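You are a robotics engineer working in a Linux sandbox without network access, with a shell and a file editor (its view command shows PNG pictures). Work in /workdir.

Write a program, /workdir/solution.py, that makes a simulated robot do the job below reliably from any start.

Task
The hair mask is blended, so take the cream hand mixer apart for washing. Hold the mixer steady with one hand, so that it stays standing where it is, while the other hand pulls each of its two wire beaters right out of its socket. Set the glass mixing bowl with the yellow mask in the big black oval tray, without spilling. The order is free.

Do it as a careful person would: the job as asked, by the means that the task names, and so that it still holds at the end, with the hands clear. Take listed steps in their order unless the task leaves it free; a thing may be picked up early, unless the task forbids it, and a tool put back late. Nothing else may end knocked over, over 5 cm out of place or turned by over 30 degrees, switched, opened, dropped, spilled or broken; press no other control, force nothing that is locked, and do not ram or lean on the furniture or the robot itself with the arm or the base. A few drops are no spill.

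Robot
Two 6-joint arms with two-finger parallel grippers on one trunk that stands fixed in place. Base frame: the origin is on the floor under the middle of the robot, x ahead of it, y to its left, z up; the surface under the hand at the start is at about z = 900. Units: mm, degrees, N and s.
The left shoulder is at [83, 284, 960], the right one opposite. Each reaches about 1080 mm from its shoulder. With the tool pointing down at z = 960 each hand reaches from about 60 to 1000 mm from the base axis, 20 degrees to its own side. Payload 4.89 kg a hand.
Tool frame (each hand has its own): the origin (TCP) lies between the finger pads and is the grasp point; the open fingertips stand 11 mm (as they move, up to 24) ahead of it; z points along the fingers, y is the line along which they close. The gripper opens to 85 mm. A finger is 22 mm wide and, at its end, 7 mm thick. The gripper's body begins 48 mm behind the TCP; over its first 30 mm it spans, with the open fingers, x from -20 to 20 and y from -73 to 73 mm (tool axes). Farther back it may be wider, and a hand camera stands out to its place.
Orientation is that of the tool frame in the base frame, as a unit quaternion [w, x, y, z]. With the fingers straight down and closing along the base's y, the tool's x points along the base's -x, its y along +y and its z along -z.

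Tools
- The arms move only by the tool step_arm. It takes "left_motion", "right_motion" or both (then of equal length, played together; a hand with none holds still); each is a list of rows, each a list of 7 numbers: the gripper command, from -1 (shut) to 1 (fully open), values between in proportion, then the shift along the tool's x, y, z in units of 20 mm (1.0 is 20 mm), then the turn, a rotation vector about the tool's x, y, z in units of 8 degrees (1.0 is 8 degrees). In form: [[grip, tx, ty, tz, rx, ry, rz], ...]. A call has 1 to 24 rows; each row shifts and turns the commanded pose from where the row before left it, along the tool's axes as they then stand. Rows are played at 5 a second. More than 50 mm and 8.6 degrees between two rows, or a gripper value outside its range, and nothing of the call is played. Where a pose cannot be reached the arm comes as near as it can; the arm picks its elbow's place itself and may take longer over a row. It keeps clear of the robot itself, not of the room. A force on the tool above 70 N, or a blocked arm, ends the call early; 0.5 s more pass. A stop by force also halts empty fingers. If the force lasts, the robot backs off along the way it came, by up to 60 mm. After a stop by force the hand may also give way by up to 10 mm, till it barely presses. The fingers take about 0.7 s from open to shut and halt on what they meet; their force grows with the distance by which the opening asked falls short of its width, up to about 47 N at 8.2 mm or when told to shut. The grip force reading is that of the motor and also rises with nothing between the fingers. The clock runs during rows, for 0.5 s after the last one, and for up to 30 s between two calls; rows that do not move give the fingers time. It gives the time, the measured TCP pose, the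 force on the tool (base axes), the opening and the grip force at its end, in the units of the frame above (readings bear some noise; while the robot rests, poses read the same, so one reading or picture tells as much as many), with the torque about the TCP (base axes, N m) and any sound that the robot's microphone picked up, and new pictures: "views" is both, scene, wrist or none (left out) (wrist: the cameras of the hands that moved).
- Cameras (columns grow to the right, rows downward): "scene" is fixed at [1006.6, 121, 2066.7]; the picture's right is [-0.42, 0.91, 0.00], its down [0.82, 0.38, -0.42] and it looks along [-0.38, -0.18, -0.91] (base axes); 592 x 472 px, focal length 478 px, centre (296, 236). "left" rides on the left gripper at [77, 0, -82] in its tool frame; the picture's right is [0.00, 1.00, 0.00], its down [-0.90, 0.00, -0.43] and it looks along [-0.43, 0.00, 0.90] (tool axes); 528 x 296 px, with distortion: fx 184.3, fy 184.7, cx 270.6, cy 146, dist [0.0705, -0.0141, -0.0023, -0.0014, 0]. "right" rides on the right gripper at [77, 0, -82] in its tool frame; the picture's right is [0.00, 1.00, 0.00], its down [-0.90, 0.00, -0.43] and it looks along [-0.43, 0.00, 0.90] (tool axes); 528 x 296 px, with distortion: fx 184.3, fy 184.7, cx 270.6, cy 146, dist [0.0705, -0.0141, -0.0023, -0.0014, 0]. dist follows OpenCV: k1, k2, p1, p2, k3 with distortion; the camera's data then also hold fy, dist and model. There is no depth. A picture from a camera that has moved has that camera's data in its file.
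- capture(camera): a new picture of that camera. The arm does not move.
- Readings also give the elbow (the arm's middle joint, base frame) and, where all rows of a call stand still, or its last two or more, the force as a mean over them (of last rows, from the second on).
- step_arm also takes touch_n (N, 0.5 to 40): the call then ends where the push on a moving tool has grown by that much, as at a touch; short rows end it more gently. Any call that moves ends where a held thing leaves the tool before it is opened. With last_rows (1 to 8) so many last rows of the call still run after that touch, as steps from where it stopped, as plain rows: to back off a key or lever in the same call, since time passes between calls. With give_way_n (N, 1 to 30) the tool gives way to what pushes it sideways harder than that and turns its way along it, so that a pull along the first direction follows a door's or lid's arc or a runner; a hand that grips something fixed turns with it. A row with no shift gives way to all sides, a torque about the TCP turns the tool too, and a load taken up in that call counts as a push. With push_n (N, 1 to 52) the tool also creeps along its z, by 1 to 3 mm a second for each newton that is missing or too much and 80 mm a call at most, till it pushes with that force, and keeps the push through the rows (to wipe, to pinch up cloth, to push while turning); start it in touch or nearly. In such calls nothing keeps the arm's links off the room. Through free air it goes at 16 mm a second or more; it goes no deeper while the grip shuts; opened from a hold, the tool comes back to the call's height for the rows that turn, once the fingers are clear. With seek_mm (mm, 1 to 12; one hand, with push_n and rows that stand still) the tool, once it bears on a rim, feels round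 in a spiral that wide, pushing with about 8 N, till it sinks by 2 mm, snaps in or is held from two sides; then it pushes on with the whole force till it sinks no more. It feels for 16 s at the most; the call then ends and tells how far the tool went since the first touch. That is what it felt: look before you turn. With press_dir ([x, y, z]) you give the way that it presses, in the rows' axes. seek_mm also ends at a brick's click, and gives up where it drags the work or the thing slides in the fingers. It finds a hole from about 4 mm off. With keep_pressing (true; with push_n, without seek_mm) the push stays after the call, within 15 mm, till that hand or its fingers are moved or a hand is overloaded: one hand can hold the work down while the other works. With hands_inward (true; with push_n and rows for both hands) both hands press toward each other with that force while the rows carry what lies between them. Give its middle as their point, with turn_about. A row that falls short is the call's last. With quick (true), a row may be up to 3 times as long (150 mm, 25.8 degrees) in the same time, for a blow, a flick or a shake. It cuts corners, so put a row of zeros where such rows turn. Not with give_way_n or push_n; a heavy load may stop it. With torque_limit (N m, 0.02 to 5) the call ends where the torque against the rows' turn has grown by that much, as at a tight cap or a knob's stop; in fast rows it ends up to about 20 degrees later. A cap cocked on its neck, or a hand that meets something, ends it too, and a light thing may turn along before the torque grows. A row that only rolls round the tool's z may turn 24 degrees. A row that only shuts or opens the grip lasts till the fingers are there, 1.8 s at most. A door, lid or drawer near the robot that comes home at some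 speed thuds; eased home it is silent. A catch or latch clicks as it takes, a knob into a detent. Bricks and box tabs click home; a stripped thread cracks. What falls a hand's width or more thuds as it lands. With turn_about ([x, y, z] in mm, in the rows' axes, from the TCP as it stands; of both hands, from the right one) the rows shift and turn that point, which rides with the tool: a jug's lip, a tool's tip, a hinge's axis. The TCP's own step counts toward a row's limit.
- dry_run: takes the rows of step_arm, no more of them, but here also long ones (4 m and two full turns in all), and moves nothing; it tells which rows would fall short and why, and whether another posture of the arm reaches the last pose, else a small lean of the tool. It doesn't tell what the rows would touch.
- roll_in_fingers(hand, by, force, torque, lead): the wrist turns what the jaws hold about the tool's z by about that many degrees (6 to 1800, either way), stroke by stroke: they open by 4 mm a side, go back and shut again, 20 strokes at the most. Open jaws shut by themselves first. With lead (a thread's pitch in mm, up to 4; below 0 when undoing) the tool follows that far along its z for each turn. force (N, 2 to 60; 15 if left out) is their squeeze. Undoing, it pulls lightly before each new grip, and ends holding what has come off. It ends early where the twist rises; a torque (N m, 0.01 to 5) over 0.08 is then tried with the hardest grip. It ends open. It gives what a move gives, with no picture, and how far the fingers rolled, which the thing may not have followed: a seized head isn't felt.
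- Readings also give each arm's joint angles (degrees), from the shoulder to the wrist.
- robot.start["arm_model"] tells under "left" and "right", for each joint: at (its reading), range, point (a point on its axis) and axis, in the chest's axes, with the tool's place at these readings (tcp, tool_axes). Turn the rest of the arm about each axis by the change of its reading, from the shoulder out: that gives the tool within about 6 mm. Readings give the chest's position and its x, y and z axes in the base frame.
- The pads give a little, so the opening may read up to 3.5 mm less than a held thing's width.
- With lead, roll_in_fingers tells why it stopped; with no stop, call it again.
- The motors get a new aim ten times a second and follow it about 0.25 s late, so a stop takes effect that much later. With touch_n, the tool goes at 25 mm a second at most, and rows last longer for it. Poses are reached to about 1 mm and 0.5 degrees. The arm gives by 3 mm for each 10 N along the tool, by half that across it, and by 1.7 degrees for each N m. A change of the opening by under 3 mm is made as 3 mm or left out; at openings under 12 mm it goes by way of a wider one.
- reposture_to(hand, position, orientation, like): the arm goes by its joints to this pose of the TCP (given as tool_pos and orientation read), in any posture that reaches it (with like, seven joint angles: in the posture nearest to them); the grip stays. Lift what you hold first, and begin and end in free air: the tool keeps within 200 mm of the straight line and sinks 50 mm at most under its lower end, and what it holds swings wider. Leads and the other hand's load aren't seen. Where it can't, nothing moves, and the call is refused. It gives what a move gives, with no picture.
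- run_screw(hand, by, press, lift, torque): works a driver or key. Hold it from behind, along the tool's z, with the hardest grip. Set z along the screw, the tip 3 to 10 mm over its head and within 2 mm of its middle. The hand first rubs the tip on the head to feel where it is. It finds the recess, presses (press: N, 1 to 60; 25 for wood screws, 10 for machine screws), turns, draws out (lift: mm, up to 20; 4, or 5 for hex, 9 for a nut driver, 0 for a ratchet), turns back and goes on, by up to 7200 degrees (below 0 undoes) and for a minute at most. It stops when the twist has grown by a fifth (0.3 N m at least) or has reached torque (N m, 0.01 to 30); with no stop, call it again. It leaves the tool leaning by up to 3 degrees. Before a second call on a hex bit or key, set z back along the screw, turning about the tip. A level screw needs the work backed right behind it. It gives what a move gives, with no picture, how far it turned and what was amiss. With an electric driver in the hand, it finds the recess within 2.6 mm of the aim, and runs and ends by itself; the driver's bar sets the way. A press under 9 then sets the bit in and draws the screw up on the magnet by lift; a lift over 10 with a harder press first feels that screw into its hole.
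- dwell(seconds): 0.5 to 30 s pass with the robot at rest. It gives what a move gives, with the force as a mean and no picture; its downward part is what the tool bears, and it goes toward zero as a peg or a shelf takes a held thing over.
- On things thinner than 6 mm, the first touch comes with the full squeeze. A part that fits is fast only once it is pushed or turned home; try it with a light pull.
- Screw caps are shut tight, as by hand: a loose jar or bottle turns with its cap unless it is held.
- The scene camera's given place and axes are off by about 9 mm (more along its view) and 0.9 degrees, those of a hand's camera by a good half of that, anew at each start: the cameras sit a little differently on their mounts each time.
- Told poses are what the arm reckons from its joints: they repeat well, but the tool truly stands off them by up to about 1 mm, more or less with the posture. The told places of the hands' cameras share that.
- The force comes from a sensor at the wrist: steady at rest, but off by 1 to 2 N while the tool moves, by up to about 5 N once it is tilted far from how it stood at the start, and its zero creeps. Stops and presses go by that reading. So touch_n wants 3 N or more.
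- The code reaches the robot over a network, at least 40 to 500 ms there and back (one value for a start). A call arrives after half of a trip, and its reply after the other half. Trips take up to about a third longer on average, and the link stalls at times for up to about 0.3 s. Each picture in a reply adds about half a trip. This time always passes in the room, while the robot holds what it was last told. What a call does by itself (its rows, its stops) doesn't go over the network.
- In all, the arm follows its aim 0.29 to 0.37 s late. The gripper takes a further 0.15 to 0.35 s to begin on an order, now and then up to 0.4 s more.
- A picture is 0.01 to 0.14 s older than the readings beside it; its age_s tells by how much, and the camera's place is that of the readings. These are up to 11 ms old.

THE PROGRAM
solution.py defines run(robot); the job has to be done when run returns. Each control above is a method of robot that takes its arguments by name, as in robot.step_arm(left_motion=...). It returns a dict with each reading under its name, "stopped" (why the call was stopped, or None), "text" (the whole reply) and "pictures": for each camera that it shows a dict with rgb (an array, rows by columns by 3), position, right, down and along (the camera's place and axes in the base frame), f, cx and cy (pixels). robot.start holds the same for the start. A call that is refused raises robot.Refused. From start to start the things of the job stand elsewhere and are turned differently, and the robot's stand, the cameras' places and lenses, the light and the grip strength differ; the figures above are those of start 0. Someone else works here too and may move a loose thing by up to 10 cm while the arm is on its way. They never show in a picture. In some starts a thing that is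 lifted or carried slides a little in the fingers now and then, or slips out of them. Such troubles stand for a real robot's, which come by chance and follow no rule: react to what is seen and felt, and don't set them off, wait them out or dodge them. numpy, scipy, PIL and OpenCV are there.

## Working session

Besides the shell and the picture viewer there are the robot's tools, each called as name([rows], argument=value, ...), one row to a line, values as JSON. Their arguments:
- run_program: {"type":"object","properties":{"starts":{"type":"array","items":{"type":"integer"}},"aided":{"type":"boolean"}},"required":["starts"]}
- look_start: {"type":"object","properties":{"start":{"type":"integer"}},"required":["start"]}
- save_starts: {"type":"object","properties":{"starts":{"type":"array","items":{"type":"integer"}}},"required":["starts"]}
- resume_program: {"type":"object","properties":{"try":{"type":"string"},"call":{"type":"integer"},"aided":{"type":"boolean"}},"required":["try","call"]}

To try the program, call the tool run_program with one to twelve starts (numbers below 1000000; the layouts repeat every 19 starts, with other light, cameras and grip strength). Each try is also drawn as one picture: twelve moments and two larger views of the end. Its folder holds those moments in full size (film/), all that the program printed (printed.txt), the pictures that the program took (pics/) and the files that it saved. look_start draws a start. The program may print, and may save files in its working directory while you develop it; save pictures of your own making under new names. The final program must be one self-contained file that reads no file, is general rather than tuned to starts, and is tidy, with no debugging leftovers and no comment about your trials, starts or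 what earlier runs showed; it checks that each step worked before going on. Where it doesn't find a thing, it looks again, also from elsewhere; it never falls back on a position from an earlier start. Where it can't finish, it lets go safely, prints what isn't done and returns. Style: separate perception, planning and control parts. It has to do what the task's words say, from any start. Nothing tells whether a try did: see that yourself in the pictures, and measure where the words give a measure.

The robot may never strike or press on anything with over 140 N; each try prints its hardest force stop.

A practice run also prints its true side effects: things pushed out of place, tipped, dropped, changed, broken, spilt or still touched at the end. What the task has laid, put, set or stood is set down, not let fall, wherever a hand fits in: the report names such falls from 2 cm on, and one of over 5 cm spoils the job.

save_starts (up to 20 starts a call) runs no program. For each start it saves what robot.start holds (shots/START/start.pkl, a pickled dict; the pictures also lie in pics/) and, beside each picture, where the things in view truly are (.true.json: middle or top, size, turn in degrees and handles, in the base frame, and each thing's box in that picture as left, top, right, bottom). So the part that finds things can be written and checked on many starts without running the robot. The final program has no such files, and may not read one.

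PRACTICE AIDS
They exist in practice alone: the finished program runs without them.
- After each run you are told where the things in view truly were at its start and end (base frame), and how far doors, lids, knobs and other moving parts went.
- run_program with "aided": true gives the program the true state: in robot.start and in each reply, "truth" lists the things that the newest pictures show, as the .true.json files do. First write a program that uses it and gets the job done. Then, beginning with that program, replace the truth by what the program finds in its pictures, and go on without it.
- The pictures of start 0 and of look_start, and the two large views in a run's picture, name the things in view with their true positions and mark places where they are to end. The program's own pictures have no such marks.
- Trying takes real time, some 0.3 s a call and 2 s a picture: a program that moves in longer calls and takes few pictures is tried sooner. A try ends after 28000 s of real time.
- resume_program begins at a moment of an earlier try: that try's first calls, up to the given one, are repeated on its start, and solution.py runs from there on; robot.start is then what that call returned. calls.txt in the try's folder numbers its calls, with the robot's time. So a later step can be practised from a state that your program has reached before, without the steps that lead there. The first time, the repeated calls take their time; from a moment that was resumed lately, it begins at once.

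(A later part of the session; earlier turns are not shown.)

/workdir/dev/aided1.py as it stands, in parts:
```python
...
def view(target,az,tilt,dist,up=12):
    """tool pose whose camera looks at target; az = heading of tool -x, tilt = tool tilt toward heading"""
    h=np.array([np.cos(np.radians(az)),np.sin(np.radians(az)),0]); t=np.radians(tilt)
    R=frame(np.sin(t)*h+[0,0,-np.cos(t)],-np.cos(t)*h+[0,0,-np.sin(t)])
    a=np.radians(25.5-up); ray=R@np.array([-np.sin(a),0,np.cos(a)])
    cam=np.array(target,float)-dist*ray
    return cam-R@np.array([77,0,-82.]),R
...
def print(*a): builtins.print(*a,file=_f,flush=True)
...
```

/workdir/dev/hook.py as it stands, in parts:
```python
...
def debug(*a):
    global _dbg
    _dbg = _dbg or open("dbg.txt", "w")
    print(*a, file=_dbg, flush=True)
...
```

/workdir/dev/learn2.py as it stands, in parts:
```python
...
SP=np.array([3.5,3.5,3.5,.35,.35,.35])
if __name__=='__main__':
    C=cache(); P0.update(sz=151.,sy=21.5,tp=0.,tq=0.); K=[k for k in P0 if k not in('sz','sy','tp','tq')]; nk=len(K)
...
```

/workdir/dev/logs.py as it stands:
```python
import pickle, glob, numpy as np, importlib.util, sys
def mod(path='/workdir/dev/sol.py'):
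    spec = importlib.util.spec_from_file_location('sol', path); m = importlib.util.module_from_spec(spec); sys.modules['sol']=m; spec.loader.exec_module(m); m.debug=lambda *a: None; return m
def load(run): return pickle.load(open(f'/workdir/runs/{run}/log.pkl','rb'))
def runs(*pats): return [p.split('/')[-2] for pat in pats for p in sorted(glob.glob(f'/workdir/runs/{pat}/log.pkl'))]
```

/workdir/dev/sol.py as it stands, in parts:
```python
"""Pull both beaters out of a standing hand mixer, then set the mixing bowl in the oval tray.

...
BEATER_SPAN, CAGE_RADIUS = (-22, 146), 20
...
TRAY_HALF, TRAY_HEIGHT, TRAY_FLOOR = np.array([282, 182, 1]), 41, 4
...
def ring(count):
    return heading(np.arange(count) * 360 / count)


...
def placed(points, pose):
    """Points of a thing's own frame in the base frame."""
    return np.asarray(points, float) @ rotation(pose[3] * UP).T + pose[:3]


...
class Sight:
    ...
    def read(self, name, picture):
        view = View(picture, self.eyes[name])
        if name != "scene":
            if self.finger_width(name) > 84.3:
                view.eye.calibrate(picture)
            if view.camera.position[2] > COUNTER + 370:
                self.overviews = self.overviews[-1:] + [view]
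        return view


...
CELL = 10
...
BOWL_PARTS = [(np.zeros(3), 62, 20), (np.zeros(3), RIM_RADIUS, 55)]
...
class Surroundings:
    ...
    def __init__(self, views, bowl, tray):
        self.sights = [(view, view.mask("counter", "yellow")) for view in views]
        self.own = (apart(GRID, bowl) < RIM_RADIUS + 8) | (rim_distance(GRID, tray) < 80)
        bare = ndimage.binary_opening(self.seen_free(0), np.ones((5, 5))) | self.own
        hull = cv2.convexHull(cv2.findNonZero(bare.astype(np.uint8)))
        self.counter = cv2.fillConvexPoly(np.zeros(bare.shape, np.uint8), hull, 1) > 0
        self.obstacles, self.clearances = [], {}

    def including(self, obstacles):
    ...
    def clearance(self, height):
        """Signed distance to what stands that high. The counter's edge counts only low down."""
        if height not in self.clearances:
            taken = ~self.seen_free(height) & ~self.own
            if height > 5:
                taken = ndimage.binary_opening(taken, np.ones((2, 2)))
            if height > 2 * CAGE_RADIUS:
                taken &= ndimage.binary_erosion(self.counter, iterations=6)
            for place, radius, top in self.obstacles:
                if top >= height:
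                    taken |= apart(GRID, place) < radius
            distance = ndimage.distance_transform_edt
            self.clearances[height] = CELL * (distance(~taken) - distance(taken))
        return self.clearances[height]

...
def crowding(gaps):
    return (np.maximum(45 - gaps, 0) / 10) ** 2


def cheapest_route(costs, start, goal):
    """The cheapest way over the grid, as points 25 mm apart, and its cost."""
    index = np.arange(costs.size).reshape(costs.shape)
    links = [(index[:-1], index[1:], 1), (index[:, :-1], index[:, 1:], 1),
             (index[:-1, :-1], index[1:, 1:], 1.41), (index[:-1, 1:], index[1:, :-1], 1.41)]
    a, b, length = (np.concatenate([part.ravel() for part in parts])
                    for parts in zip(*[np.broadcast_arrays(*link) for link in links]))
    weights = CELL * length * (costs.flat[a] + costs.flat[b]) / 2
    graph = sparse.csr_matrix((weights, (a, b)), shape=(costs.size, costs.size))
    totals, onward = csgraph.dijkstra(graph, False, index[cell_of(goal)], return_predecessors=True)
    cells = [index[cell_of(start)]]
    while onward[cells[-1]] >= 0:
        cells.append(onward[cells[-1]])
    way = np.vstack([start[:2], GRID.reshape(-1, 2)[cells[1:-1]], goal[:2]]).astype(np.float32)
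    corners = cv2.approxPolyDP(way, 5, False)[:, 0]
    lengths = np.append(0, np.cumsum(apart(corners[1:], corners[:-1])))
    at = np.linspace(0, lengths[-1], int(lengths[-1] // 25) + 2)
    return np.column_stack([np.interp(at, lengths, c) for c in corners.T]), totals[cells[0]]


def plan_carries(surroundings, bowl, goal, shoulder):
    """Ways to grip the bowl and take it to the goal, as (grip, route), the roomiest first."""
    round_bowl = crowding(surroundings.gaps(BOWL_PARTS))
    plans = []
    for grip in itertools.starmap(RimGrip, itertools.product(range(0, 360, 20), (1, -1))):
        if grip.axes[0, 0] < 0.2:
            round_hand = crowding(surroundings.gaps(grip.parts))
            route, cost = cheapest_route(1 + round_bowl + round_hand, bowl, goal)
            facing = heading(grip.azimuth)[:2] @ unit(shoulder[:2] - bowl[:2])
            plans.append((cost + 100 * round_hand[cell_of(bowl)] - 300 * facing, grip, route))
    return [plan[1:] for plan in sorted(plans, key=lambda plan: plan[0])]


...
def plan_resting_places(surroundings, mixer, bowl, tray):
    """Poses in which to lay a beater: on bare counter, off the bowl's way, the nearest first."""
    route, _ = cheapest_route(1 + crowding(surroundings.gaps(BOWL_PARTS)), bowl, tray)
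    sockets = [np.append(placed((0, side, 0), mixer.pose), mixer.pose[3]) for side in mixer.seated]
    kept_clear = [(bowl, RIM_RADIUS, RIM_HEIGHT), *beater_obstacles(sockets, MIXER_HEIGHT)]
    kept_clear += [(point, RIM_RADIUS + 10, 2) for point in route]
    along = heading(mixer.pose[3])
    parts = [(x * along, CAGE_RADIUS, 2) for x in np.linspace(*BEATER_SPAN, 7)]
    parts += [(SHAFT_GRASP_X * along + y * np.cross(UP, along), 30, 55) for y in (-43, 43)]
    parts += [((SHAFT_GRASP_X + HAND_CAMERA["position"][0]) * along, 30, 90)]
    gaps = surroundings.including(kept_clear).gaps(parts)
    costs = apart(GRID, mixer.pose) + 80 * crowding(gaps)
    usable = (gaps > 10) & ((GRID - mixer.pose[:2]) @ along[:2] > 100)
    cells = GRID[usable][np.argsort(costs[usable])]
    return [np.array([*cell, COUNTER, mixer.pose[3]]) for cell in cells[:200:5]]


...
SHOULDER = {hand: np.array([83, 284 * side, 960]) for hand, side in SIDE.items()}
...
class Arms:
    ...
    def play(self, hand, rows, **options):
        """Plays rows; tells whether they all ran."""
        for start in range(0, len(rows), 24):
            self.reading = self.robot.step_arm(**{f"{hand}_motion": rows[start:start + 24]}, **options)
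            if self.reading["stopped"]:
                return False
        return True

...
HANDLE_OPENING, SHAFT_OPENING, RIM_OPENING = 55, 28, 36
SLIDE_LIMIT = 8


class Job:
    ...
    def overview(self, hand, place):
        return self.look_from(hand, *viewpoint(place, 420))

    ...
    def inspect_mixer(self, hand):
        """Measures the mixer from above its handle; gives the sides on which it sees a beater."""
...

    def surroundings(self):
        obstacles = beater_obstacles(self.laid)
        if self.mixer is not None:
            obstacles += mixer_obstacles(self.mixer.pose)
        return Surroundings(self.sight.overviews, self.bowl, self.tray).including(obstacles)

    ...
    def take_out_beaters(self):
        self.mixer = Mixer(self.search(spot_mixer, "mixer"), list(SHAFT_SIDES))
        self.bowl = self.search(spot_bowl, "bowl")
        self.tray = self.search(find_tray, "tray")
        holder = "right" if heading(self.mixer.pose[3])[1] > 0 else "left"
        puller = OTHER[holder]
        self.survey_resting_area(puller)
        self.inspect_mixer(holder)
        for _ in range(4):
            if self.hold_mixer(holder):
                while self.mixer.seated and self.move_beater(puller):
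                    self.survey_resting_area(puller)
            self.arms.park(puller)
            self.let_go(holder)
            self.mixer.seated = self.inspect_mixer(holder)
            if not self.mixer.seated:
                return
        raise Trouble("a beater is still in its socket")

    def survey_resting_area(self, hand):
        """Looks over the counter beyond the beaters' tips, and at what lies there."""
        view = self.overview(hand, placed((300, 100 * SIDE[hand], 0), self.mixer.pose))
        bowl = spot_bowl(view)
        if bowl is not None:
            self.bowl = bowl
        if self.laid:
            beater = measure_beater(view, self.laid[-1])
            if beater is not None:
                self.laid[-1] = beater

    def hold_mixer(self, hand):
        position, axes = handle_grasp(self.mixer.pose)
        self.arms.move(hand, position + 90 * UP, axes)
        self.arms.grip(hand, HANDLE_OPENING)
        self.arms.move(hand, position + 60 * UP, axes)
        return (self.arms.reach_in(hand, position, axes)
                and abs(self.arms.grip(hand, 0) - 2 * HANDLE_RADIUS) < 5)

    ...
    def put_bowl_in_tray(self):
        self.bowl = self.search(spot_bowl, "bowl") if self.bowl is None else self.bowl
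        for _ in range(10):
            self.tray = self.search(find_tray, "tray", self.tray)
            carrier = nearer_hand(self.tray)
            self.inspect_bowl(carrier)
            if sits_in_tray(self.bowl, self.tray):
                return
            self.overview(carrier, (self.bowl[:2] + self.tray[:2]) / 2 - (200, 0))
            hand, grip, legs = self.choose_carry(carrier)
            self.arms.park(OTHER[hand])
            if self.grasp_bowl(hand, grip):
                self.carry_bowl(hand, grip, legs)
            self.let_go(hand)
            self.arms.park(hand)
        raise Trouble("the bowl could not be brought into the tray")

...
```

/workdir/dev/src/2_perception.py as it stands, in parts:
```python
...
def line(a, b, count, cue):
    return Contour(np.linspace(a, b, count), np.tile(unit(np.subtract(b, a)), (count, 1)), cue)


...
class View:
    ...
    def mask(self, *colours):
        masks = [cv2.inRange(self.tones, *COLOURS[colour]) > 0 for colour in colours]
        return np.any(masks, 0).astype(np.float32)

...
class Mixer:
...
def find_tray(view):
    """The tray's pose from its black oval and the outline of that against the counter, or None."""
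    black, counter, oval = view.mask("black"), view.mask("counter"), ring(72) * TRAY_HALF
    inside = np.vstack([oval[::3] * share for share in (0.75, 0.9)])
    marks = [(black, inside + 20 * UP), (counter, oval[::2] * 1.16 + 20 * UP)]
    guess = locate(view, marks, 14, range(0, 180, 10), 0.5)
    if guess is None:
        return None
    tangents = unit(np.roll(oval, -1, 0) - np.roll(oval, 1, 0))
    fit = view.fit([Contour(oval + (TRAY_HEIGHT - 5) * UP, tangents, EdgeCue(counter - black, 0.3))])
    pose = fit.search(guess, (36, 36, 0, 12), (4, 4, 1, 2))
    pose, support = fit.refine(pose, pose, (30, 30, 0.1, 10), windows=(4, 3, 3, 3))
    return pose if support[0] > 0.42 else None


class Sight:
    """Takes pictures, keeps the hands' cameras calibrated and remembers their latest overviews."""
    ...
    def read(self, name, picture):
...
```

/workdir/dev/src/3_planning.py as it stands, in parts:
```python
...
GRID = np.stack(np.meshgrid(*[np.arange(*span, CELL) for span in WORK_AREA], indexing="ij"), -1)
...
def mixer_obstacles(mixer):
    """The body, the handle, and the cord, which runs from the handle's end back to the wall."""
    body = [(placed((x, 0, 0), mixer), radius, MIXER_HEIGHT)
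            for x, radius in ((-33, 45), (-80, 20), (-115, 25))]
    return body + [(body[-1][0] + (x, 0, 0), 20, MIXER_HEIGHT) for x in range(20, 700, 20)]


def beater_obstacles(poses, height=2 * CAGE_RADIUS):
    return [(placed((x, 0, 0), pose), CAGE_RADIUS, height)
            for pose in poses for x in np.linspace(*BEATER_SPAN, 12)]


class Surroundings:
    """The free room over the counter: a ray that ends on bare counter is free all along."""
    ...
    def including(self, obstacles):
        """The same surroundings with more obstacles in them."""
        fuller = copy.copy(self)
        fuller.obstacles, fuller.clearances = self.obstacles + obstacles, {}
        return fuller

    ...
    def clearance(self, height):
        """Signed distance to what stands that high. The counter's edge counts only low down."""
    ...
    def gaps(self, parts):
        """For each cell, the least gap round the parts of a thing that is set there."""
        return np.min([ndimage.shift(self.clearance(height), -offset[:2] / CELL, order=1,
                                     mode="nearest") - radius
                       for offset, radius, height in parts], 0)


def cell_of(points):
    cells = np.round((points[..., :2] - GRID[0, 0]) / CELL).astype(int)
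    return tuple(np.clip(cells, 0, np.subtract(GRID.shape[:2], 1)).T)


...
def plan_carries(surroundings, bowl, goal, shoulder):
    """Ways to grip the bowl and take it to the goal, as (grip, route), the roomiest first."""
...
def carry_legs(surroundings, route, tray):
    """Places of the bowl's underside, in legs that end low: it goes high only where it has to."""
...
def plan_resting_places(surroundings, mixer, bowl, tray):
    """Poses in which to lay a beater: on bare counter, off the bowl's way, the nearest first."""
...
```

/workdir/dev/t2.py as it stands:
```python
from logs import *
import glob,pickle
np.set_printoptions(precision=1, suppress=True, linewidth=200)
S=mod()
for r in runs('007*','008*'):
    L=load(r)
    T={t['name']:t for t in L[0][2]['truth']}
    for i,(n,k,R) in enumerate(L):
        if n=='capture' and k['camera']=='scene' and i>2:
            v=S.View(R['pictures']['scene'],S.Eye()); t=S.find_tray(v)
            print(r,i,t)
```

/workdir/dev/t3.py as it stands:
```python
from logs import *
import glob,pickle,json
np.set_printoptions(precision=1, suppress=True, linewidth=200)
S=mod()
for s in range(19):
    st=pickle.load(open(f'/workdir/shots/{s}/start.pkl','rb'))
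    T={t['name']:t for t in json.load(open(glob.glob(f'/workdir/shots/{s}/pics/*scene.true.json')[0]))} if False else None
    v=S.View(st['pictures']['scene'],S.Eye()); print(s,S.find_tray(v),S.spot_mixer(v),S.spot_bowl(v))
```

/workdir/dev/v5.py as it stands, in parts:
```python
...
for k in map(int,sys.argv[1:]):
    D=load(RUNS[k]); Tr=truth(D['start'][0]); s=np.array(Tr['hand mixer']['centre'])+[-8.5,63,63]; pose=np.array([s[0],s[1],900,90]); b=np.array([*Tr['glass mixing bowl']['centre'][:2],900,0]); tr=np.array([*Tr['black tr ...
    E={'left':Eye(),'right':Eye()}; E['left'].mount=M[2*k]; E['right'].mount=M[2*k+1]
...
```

View /tmp/a.png

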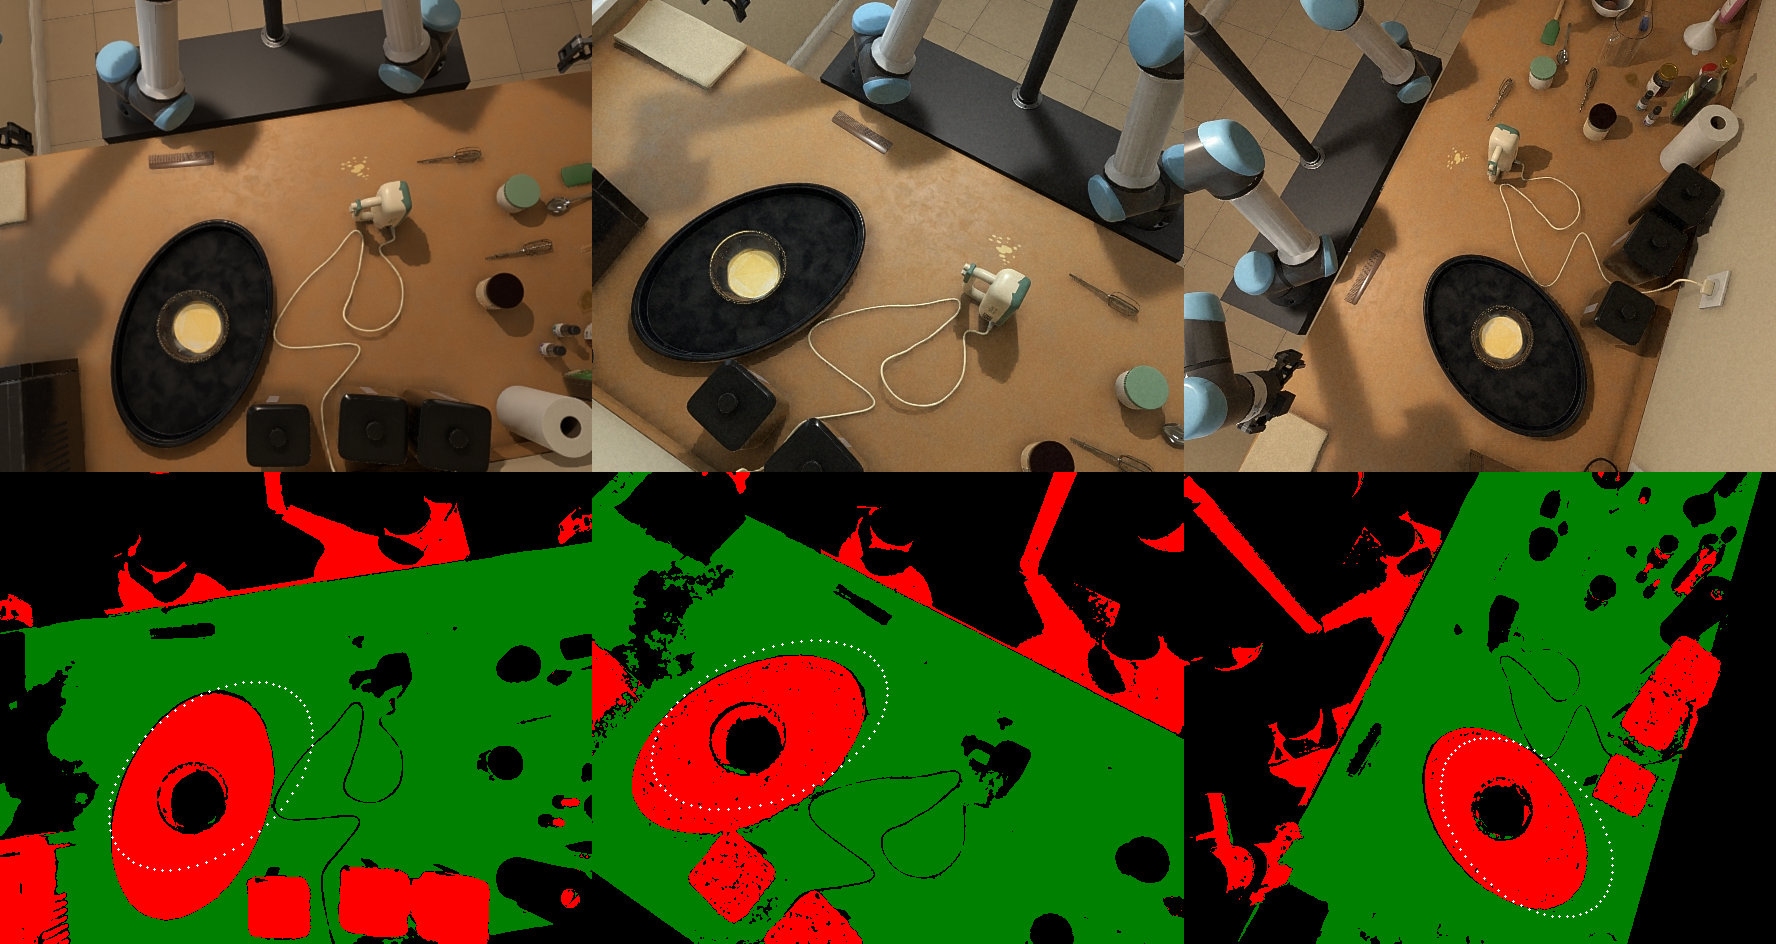

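```bash
cd /workdir/dev; python - <<'EOF'
p='src/2_perception.py'; s=open(p).read()
s=s.replace('''    black, counter, oval = view.mask("black"), view.mask("counter"), ring(72) * TRAY_HALF
    inside = np.vstack([oval[::3] * share for share in (0.75, 0.9)])
''','''    black = ndimage.binary_fill_holes(view.mask("black")).astype(np.float32)
    counter, oval = view.mask("counter"), ring(72) * TRAY_HALF
    inside = np.vstack([oval[::4] * share for share in (0.4, 0.7, 0.9)])
''')
open(p,'w').write(s)
p='src/3_planning.py'; s=open(p).read()
s=s.replace("The body, the handle, and the cord, which runs from the handle's end back to the wall.","The body and handle, and a fence for the cord, which lies between the mixer and the wall.")
open(p,'w').write(s)
EOF
./build.sh; python t2.py | grep -E "None| 8[0-9] | 116"; python t3.py | cut -c1-35
cat > v6.py <<'EOF'
# replay a logged run's pictures and draw the planner's maps
from logs import *
import cv2,sys
np.set_printoptions(precision=1, suppress=True, linewidth=200)
S=mod()
def replay(r):
    L=load(r); w={'left':85,'right':85}
    class R: start=L[0][2]
    sight=S.Sight(R,lambda h:w[h]); views=[]
    for i,(n,k,rep) in enumerate(L):
        if n=='step_arm':
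            for h in w: w[h]=rep[h+'_width']
        if n=='capture' and k['camera']!='scene':
            v=sight.read(k['camera'],rep['pictures'][k['camera']])
            if sight.overviews and sight.overviews[-1] is v: views.append((i,k['camera'],v))
    return L,views
def draw(sur,routes=(),places=()):
    im=np.zeros(S.GRID.shape[:2]+(3,),np.uint8)+230
    im[sur.clearance(2)<0]=(200,200,120); im[sur.clearance(20)<0]=(230,150,80); im[sur.clearance(55)<0]=(200,40,40)
    im=cv2.resize(im,None,fx=4,fy=4,interpolation=cv2.INTER_NEAREST)
    P=lambda p:(int((p[1]+805)*.4),int((p[0]-95)*.4))
    for r in routes:
        for p in r: cv2.circle(im,P(p),33,(0,0,255) if len(p)<3 or p[2]<925 else (0,160,0),1)
    for p in places: cv2.line(im,P(S.placed((-22,0,0),p)),P(S.placed((146,0,0),p)),(0,0,0),6)
    return im[::-1,::-1]
if __name__=='__main__':
  tiles=[]
  for r in sys.argv[1:]:
    L,views=replay(r); T={t['name']:t for t in L[0][2]['truth']}
    m=np.array(T['hand mixer']['middle'])+(-8.5,63,0); mixer=S.Mixer(np.array([m[0],m[1],900,90.]),[21.5,-21.5])
    bowl=np.array([*T['glass mixing bowl']['middle'][:2],900,0.]); tray=np.array([m[0]+212,m[1]-554,900,152.])
    lv=[v for i,c,v in views if c=='left' and i>0]; rv=[v for i,c,v in views if c=='right' and i>0]
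    laid=[]
    for k in range(2):
        sur=S.Surroundings(lv[:1],bowl,tray).including(S.mixer_obstacles(mixer.pose)+S.beater_obstacles(laid))
        laid.append(S.plan_resting_places(sur,mixer,bowl,tray)[0]); mixer.seated.pop(0)
    t1=draw(sur,[],laid)
    sur=S.Surroundings(rv[:2],bowl,tray).including(S.mixer_obstacles(mixer.pose)+S.beater_obstacles(laid))
    g,route=S.plan_carries(sur,bowl,tray,S.SHOULDER['right'])[0]
    legs=S.carry_legs(sur,route,tray)
    print(r,np.array(laid)[:,:2]-m[:2],g,'mingap',sur.gaps(S.BOWL_PARTS)[S.cell_of(route)].min(), [int(l[:,2].max()) for l in legs])
    tiles.append(np.hstack([t1,draw(sur,legs,laid)]))
  cv2.imwrite('/tmp/a.png',np.vstack(tiles)[...,::-1])
EOF
python v6.py 008_start0 008_start1 008_start3
```

```text
007_start2 85 [ 750.7 -316.7  900.   151.7]
007_start7 82 [ 756.6 -319.6  900.   152.9]
008_start0 87 [ 827.  -373.4  900.   151.2]
008_start1 82 [ 816.1 -317.3  900.   152.5]
008_start16 116 [ 805.5 -320.6  900.   153.2]
008_start3 88 [ 802.8 -314.4  900.   153.1]
008_start4 85 [ 762.3 -316.3  900.   152.7]
008_start4 86 [ 762.3 -316.2  900.   152.7]
008_start5 83 [ 808.4 -381.3  900.   152.5]
008_start6 84 [ 747.9 -317.2  900.   152.7]
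008_start6 85 [ 747.8 -317.2  900.   152.5]
008_start8 83 [ 753.7 -338.6  900.   151.5]
0 [ 827.5 -372.7  899.9  150.9] [62
1 [ 815.8 -317.5  900.   152.8] [59
2 [ 750.8 -317.2  900.   151.9] [54
3 [ 802.3 -314.4  900.   153.5] [58
4 [ 762.  -316.1  900.   152.7] [54
5 [ 808.9 -382.1  900.   152.8] [59
6 [ 747.9 -316.7  900.   152.4] [54
7 [ 756.3 -319.4  900.   152.9] [53
8 [ 753.7 -338.4  900.   151.6] [54
9 [ 755.6 -300.5  900.   153.3] [53
10 [ 752.2 -327.6  900.   152.9] [5
11 [ 760.1 -385.2  900.   152.1] [5
12 [ 771.1 -382.1  900.   152.1] [5
13 [ 779.7 -316.8  899.9  152.1] [5
14 [ 801.2 -294.3  900.   152. ] [5
15 [ 768.7 -336.   900.   152.3] [5
16 [ 804.6 -320.5  900.   153.6] [5
17 [ 757.7 -335.8  900.   152. ] [5
18 [ 767.4 -297.5  899.9  152. ] [5Traceback (most recent call last):
  File "/workdir/dev/v6.py", line 30, in <module>
    m=np.array(T['hand mixer']['middle'])+(-8.5,63,0); mixer=S.Mixer(np.array([m[0],m[1],900,90.]),[21.5,-21.5])
               ~~~~~~~~~~~~~~~^^^^^^^^^^
KeyError: 'middle'
```

View /tmp/a.png

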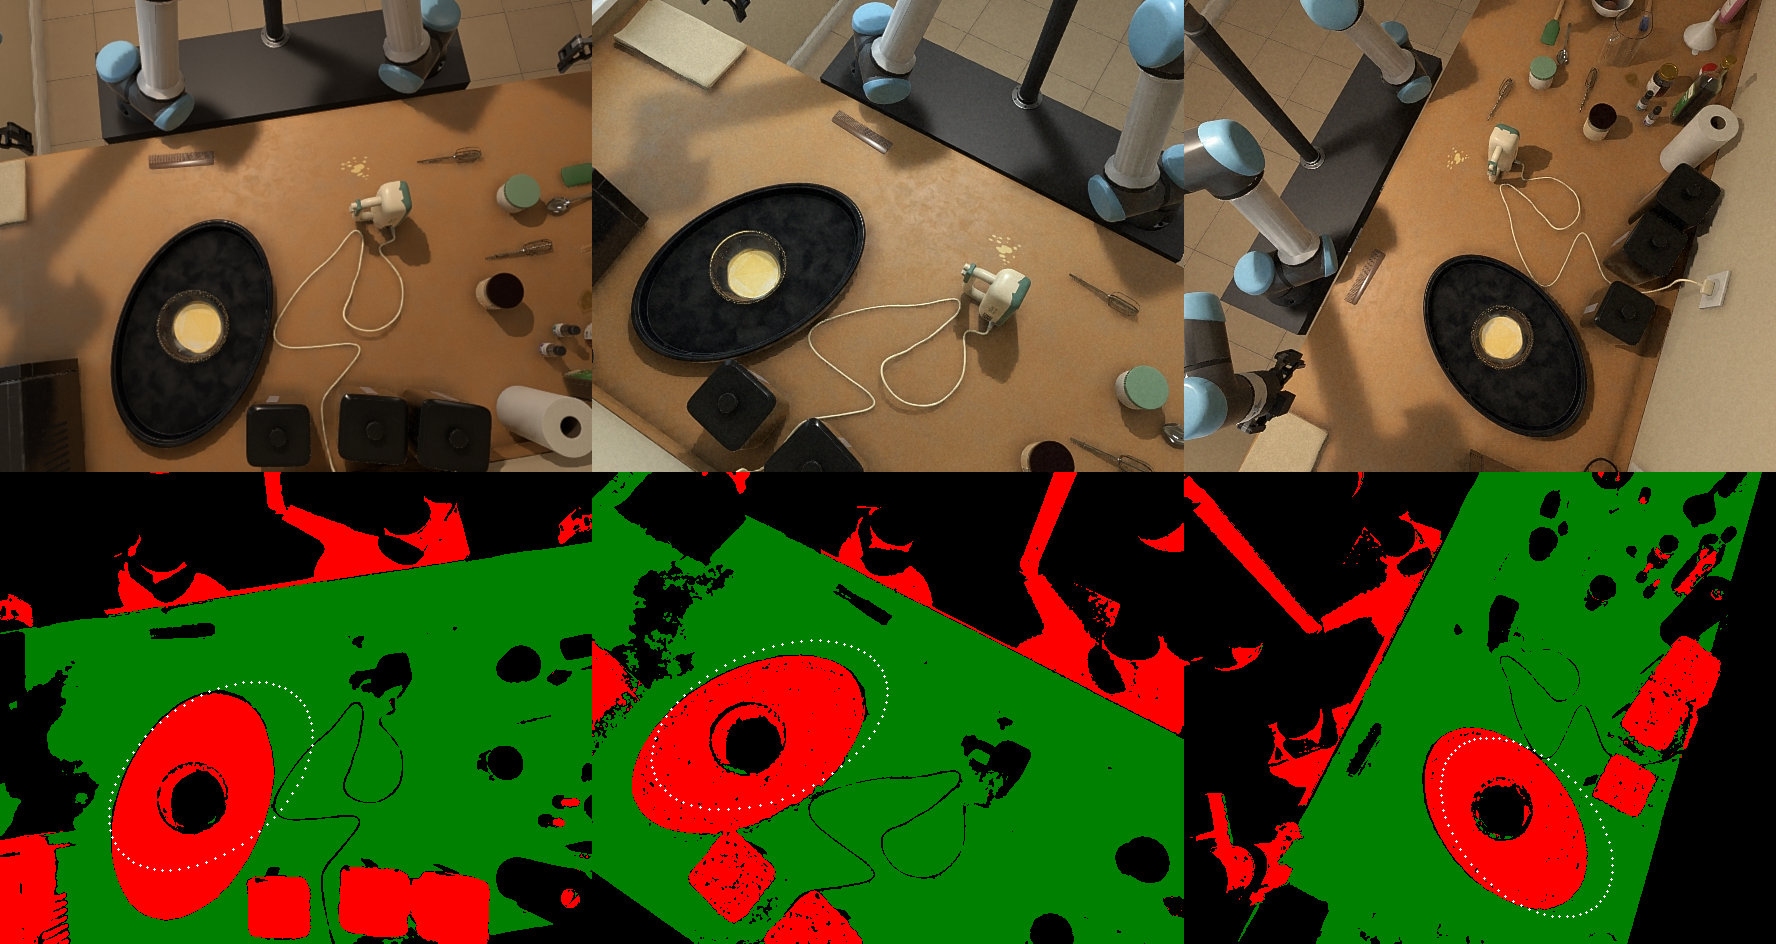

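```bash
cd /workdir/dev; python -c "
from logs import *
print(load('008_start0')[0][2]['truth'][:2])"; sed -i "s/\['middle'\]/['centre']/g" v6.py; python v6.py 008_start0 008_start1 008_start3
```

```text
[{'name': 'hand mixer', 'centre': [604.0, 117.0, 988.0], 'size': [180.0, 102.0, 125.0], 'yaw': -88.0, 'tilt': 90, 'foot_top_z': [898.0, 1078.0], 'handles': [[595.0, 69.0, 959.0]]}, {'name': 'glass mixing bowl', 'centre': [625.0, 292.0, 937.0], 'size': [169.0, 166.0, 75.0], 'yaw': 98.0, 'tilt': 0, 'foot_top_z': [900.0, 975.0]}]
008_start0 [[-155.5  120. ]
 [ 164.5  240. ]] RimGrip(azimuth=220, turn=1) mingap -3.0 [915, 915, 915, 915, 954, 919]
008_start1 [[ 164.5  240. ]
 [-165.5  310. ]] RimGrip(azimuth=240, turn=1) mingap 7.0 [915, 915, 915, 915, 954, 919]
008_start3 [[ 164.5  250. ]
 [-245.5  260. ]] RimGrip(azimuth=180, turn=-1) mingap -3.0 [915, 915, 915, 915, 915, 954, 919]
```

View /tmp/a.png

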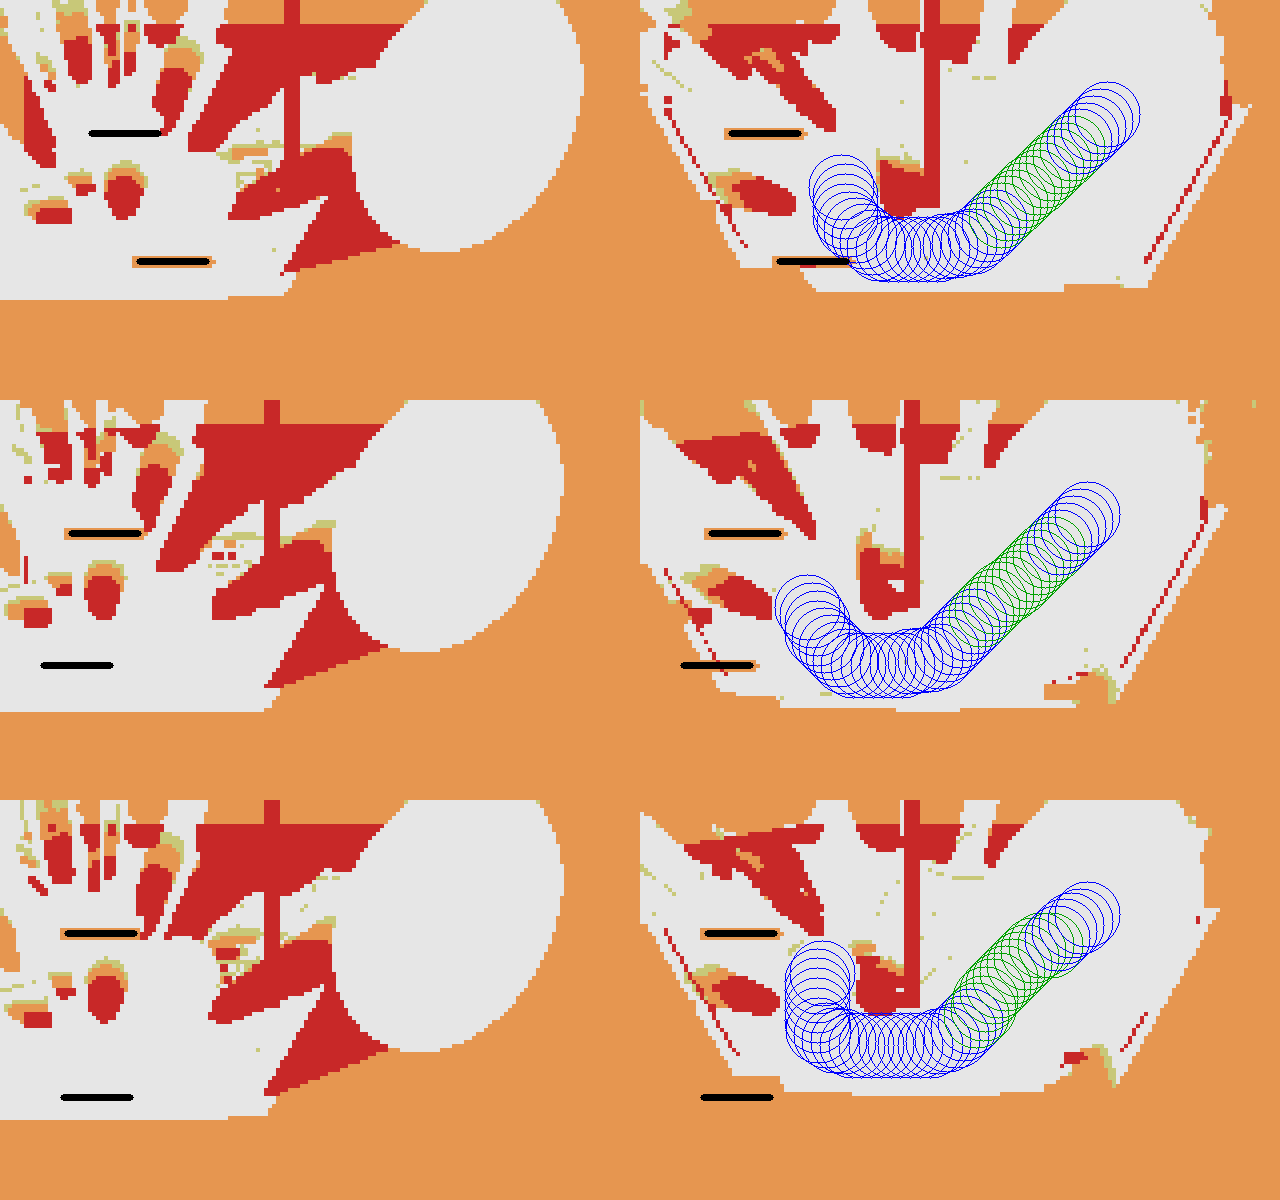

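```bash
cd /workdir/dev; python - <<'EOF'
p='src/3_planning.py'; s=open(p).read()
s=s.replace('''        self.counter = cv2.fillConvexPoly(np.zeros(bare.shape, np.uint8), hull, 1) > 0
''','''        counter = cv2.fillConvexPoly(np.zeros(bare.shape, np.uint8), hull, 1)
        self.from_edge = CELL * ndimage.distance_transform_edt(counter)
''')
s=s.replace('''        """Signed distance to what stands that high. The counter's edge counts only low down."""''','''        """Signed distance to what stands that high; very low down, to all that is not bare counter."""''')
s=s.replace('''                taken = ndimage.binary_opening(taken, np.ones((2, 2)))
            if height > 2 * CAGE_RADIUS:
                taken &= ndimage.binary_erosion(self.counter, iterations=6)
''','''                taken = ndimage.binary_opening(taken & (self.from_edge > height + CELL), np.ones((2, 2)))
''')
s=s.replace('''def cheapest_route(''','''def bowl_costs(surroundings):
    """For each cell, the cost of a millimetre of the bowl's way: it shuns things and the edge."""
    return 1 + crowding(surroundings.gaps(BOWL_PARTS)) + crowding(surroundings.from_edge - 35)


def cheapest_route(''')
s=s.replace('''    round_bowl = crowding(surroundings.gaps(BOWL_PARTS))
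    plans = []
''','''    round_bowl, plans = bowl_costs(surroundings), []
''').replace("cheapest_route(1 + round_bowl + round_hand,","cheapest_route(round_bowl + round_hand,")
s=s.replace("cheapest_route(1 + crowding(surroundings.gaps(BOWL_PARTS)), bowl, tray)","cheapest_route(bowl_costs(surroundings), bowl, tray)")
open(p,'w').write(s)
p='src/2_perception.py'; s=open(p).read()
s=s.replace("self.overviews[-1:]","self.overviews[-2:]")
open(p,'w').write(s)
p='src/5_job.py'; s=open(p).read()
s=s.replace('''        self.survey_resting_area(puller)
        self.inspect_mixer(holder)
''','''        self.survey_way(holder)
        self.survey_resting_area(puller)
        self.inspect_mixer(holder)
''')
s=s.replace("            self.overview(carrier, (self.bowl[:2] + self.tray[:2]) / 2 - (200, 0))\n","            self.survey_way(carrier)\n")
a=s.index("    def survey_resting_area"); b=s.index("    def hold_mixer")
blk=s[a:b]; s=s[:a]+s[b:]
s=s.replace('''    def surroundings(self):''','''    def survey_way(self, hand):
        """Looks over the counter between the bowl and the tray, from its front edge."""
        self.overview(hand, (FRONT_LOOKOUT, (self.bowl[1] + self.tray[1]) / 2))

'''+blk+'''    def surroundings(self):''')
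s=s.replace("SLIDE_LIMIT = 8\n","SLIDE_LIMIT = 8\nFRONT_LOOKOUT = 400\n")
open(p,'w').write(s)
EOF
cat >> hook.py <<'EOF'
_maps = []
def _draw(sur, routes=(), places=()):
    im = np.zeros(GRID.shape[:2] + (3,), np.uint8) + 230
    im[sur.clearance(2) < 0] = (200, 200, 120); im[sur.clearance(20) < 0] = (230, 150, 80); im[sur.clearance(55) < 0] = (200, 40, 40)
    im = cv2.resize(im, None, fx=3, fy=3, interpolation=cv2.INTER_NEAREST)
    P = lambda p: (int((p[1] + 805) * .3), int((p[0] - 95) * .3))
    for r in routes:
        for p in r: cv2.circle(im, P(p), 25, (0, 0, 255) if len(p) < 3 or p[2] < 925 else (0, 160, 0), 1)
    for p in places: cv2.line(im, P(placed((-22, 0, 0), p)), P(placed((146, 0, 0), p)), (0, 0, 0), 5)
    _maps.append(im[::-1, ::-1, ::-1]); cv2.imwrite("maps.png", np.hstack(_maps))
_crp, _cc = Job.choose_resting_place, Job.choose_carry
def _crp2(self, hand):
    out = _crp(self, hand); sur = self.surroundings()
    _draw(sur, [cheapest_route(bowl_costs(sur), self.bowl, self.tray)[0]], [out]); return out
def _cc2(self, hand):
    out = _cc(self, hand); sur = self.surroundings(); _draw(sur, out[2], self.laid)
    route = np.vstack(out[2])
    debug("gaps", sur.gaps(BOWL_PARTS)[cell_of(route)].astype(int), "hand", sur.gaps(out[1].parts)[cell_of(route)].min(), "edge", sur.from_edge[cell_of(route)].min())
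    return out
Job.choose_resting_place, Job.choose_carry = _crp2, _cc2
EOF
./build.sh; python -c "import sol"; sed -n '/def survey_way/,/def surroundings/p' sol.py
```

```text
    def survey_way(self, hand):
        """Looks over the counter between the bowl and the tray, from its front edge."""
        self.overview(hand, (FRONT_LOOKOUT, (self.bowl[1] + self.tray[1]) / 2))

    def survey_resting_area(self, hand):
        """Looks over the counter beyond the beaters' tips, and at what lies there."""
        view = self.overview(hand, placed((300, 100 * SIDE[hand], 0), self.mixer.pose))
        bowl = spot_bowl(view)
        if bowl is not None:
            self.bowl = bowl
        if self.laid:
            beater = measure_beater(view, self.laid[-1])
            if beater is not None:
                self.laid[-1] = beater

    def surroundings(self):
```

run_program(starts=[0,1,3,11], aided=true)

```text
start 0: the program ran to its end; ended at 157 s after 91 calls; force stops 0; side effects: none; picture: runs/009_start0/film.png
truly, at the start (base frame, mm): hand mixer middle [604.0, 117.0, 988.0], turned -88.0 degrees; glass mixing bowl middle [625.0, 292.0, 937.0], turned 98.0 degrees; black tray top [808.0, -374.0, 904.0], turned -28.0 degrees; left beater middle [574.0, 242.0, 1051.0], turned 90.0 degrees; right beater middle [617.0, 242.0, 1051.0], turned 90.0 degrees; mixer eject button middle [595.0, 53.0, 1044.0], slid to -0.0 (shut 0.0, open 7.0); green lid of the storage pot middle [605.0, 485.0, 962.0], turned -84.0 degrees; white storage pot middle [605.0, 485.0, 933.0], turned -84.0 degrees; comb middle [360.0, -360.0, 902.0], turned -95.0 degrees
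truly, at the end (base frame, mm): hand mixer middle [603.0, 117.0, 988.0], turned -90.0 degrees; left mixer spindle middle [573.0, 167.0, 1051.0], turned to 0.0 degrees (shut 0.0, open 360.0); right mixer spindle middle [616.0, 167.0, 1051.0], turned to -0.0 degrees (shut 0.0, open 360.0); glass mixing bowl middle [831.0, -373.0, 941.0], turned 97.0 degrees; black tray top [808.0, -374.0, 904.0], turned -28.0 degrees; left beater middle [424.0, 512.0, 912.0], turned -17.0 degrees; green lid of the storage pot middle [605.0, 485.0, 962.0], turned -84.0 degrees; white storage pot middle [605.0, 485.0, 933.0], turned -84.0 degrees; comb middle [360.0, -360.0, 902.0], turned -95.0 degrees; silicone spatula middle [568.0, 760.0, 906.0], turned -87.0 degrees; spoon middle [635.0, 655.0, 909.0], turned -82.0 degrees
truly, parts that move: mixer eject button slides from 0 (shut) to 7 (open) mm: -0 at the start, -0 to -0 on the way, -0 at the end; mixer speed slider slides from 0 (shut) to 24 (open) mm: -0 at the start, -0 to -0 on the way, -0 at the end; left mixer spindle turns from 0 (shut) to 360 (open) degrees: -0 at the start, -0 to -0 on the way, 0 at the end; right mixer spindle turns from 0 (shut) to 360 (open) degrees: 0 at the start, 0 to 0 on the way, -0 at the end

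start 1: the program ran to its end; ended at 182 s after 110 calls; force stops 0; side effects: none; picture: runs/009_start1/film.png
truly, at the start (base frame, mm): hand mixer middle [604.0, 167.0, 988.0], turned -88.0 degrees; glass mixing bowl middle [577.0, 377.0, 937.0], turned -89.0 degrees; black tray top [808.0, -324.0, 904.0], turned -28.0 degrees; left beater middle [574.0, 292.0, 1051.0], turned 90.0 degrees; mixer eject button middle [595.0, 103.0, 1044.0], slid to -0.0 (shut 0.0, open 7.0); right beater middle [617.0, 292.0, 1051.0], turned 90.0 degrees; comb middle [360.0, -310.0, 902.0], turned -95.0 degrees
truly, at the end (base frame, mm): hand mixer middle [603.0, 167.0, 988.0], turned -89.0 degrees; left mixer spindle middle [572.0, 217.0, 1051.0], turned to 0.0 degrees (shut 0.0, open 360.0); right mixer spindle middle [615.0, 217.0, 1051.0], turned to -0.0 degrees (shut 0.0, open 360.0); glass mixing bowl middle [821.0, -310.0, 941.0], turned -92.0 degrees; black tray top [808.0, -324.0, 904.0], turned -28.0 degrees; left beater middle [372.0, 511.0, 912.0], turned -16.0 degrees; green lid of the storage pot middle [605.0, 535.0, 962.0], turned -84.0 degrees; white storage pot middle [605.0, 535.0, 933.0], turned -84.0 degrees; silicone spatula middle [568.0, 810.0, 906.0], turned -87.0 degrees; comb middle [360.0, -310.0, 902.0], turned -95.0 degrees; spoon middle [635.0, 705.0, 909.0], turned -82.0 degrees
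truly, parts that move: mixer eject button slides from 0 (shut) to 7 (open) mm: -0 at the start, -0 to -0 on the way, -0 at the end; mixer speed slider slides from 0 (shut) to 24 (open) mm: -0 at the start, -0 to -0 on the way, -0 at the end; left mixer spindle turns from 0 (shut) to 360 (open) degrees: -0 at the start, -0 to -0 on the way, 0 at the end; right mixer spindle turns from 0 (shut) to 360 (open) degrees: 0 at the start, 0 to 0 on the way, -0 at the end

start 3: the program ran to its end; ended at 175 s after 92 calls; force stops 0; side effects: none; picture: runs/009_start3/film.png
truly, at the start (base frame, mm): hand mixer middle [604.0, 167.0, 988.0], turned -88.0 degrees; glass mixing bowl middle [662.0, 339.0, 937.0], turned -172.0 degrees; black tray top [808.0, -324.0, 904.0], turned -28.0 degrees; left beater middle [574.0, 292.0, 1051.0], turned 90.0 degrees; right beater middle [617.0, 292.0, 1051.0], turned 90.0 degrees; mixer eject button middle [595.0, 103.0, 1044.0], slid to -0.0 (shut 0.0, open 7.0); mixer speed slider middle [592.0, 101.0, 1001.0], slid to -0.0 (shut 0.0, open 24.0); green lid of the storage pot middle [605.0, 535.0, 962.0], turned -84.0 degrees; white storage pot middle [605.0, 535.0, 933.0], turned -84.0 degrees; comb middle [360.0, -310.0, 902.0], turned -95.0 degrees
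truly, at the end (base frame, mm): hand mixer middle [603.0, 168.0, 988.0], turned -90.0 degrees; left mixer spindle middle [573.0, 218.0, 1051.0], turned to -0.0 degrees (shut 0.0, open 360.0); right mixer spindle middle [616.0, 218.0, 1051.0], turned to 0.0 degrees (shut 0.0, open 360.0); glass mixing bowl middle [807.0, -313.0, 941.0], turned -171.0 degrees; black tray top [808.0, -324.0, 904.0], turned -28.0 degrees; left beater middle [374.0, 513.0, 912.0], turned -17.0 degrees; green lid of the storage pot middle [605.0, 535.0, 962.0], turned -84.0 degrees; white storage pot middle [605.0, 535.0, 933.0], turned -84.0 degrees; silicone spatula middle [568.0, 810.0, 906.0], turned -87.0 degrees; comb middle [360.0, -310.0, 902.0], turned -95.0 degrees; spoon middle [635.0, 705.0, 909.0], turned -82.0 degrees
truly, parts that move: mixer eject button slides from 0 (shut) to 7 (open) mm: -0 at the start, -0 to -0 on the way, -0 at the end; mixer speed slider slides from 0 (shut) to 24 (open) mm: -0 at the start, -0 to -0 on the way, -0 at the end; left mixer spindle turns from 0 (shut) to 360 (open) degrees: -0 at the start, -0 to -0 on the way, -0 at the end; right mixer spindle turns from 0 (shut) to 360 (open) degrees: 0 at the start, 0 to 0 on the way, 0 at the end

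start 11: the program ran to its end; ended at 136 s after 87 calls; force stops 0; side effects: none; picture: runs/009_start11/film.png
truly, at the start (base frame, mm): hand mixer middle [554.0, 117.0, 988.0], turned -88.0 degrees; left mixer spindle middle [524.0, 167.0, 1051.0], turned to -0.0 degrees (shut 0.0, open 360.0); glass mixing bowl middle [488.0, 330.0, 937.0], turned 87.0 degrees; black tray top [758.0, -374.0, 904.0], turned -28.0 degrees; left beater middle [524.0, 242.0, 1051.0], turned 90.0 degrees; right beater middle [567.0, 242.0, 1051.0], turned 90.0 degrees; mixer eject button middle [545.0, 53.0, 1044.0], slid to -0.0 (shut 0.0, open 7.0); mixer speed slider middle [542.0, 51.0, 1001.0], slid to -0.0 (shut 0.0, open 24.0); green lid of the storage pot middle [555.0, 485.0, 962.0], turned -84.0 degrees; white storage pot middle [555.0, 485.0, 933.0], turned -84.0 degrees; brown lid of the conditioner jar middle [790.0, 373.0, 987.0], turned 120.0 degrees; jar of deep conditioner middle [790.0, 373.0, 945.0], turned 120.0 degrees
truly, at the end (base frame, mm): hand mixer middle [555.0, 117.0, 988.0], turned -90.0 degrees; left mixer spindle middle [524.0, 167.0, 1051.0], turned to 0.0 degrees (shut 0.0, open 360.0); right mixer spindle middle [567.0, 167.0, 1051.0], turned to -0.0 degrees (shut 0.0, open 360.0); glass mixing bowl middle [760.0, -384.0, 941.0], turned 89.0 degrees; black tray top [758.0, -374.0, 904.0], turned -28.0 degrees; green lid of the storage pot middle [555.0, 485.0, 962.0], turned -84.0 degrees; left beater middle [332.0, 475.0, 912.0], turned -19.0 degrees; white storage pot middle [555.0, 485.0, 933.0], turned -84.0 degrees; silicone spatula middle [518.0, 760.0, 906.0], turned -87.0 degrees; spoon middle [585.0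, 655.0, 909.0], turned -82.0 degrees; comb middle [310.0, -360.0, 902.0], turned -95.0 degrees
truly, parts that move: left mixer spindle turns from 0 (shut) to 360 (open) degrees: -0 at the start, -0 to -0 on the way, 0 at the end; mixer eject button slides from 0 (shut) to 7 (open) mm: -0 at the start, -0 to -0 on the way, -0 at the end; mixer speed slider slides from 0 (shut) to 24 (open) mm: -0 at the start, -0 to -0 on the way, -0 at the end; right mixer spindle turns from 0 (shut) to 360 (open) degrees: 0 at the start, 0 to 0 on the way, -0 at the end; microwave door turns from 0 (shut) to 100 (open) degrees: 0 at the start, 0 to 0 on the way, 0 at the end
```

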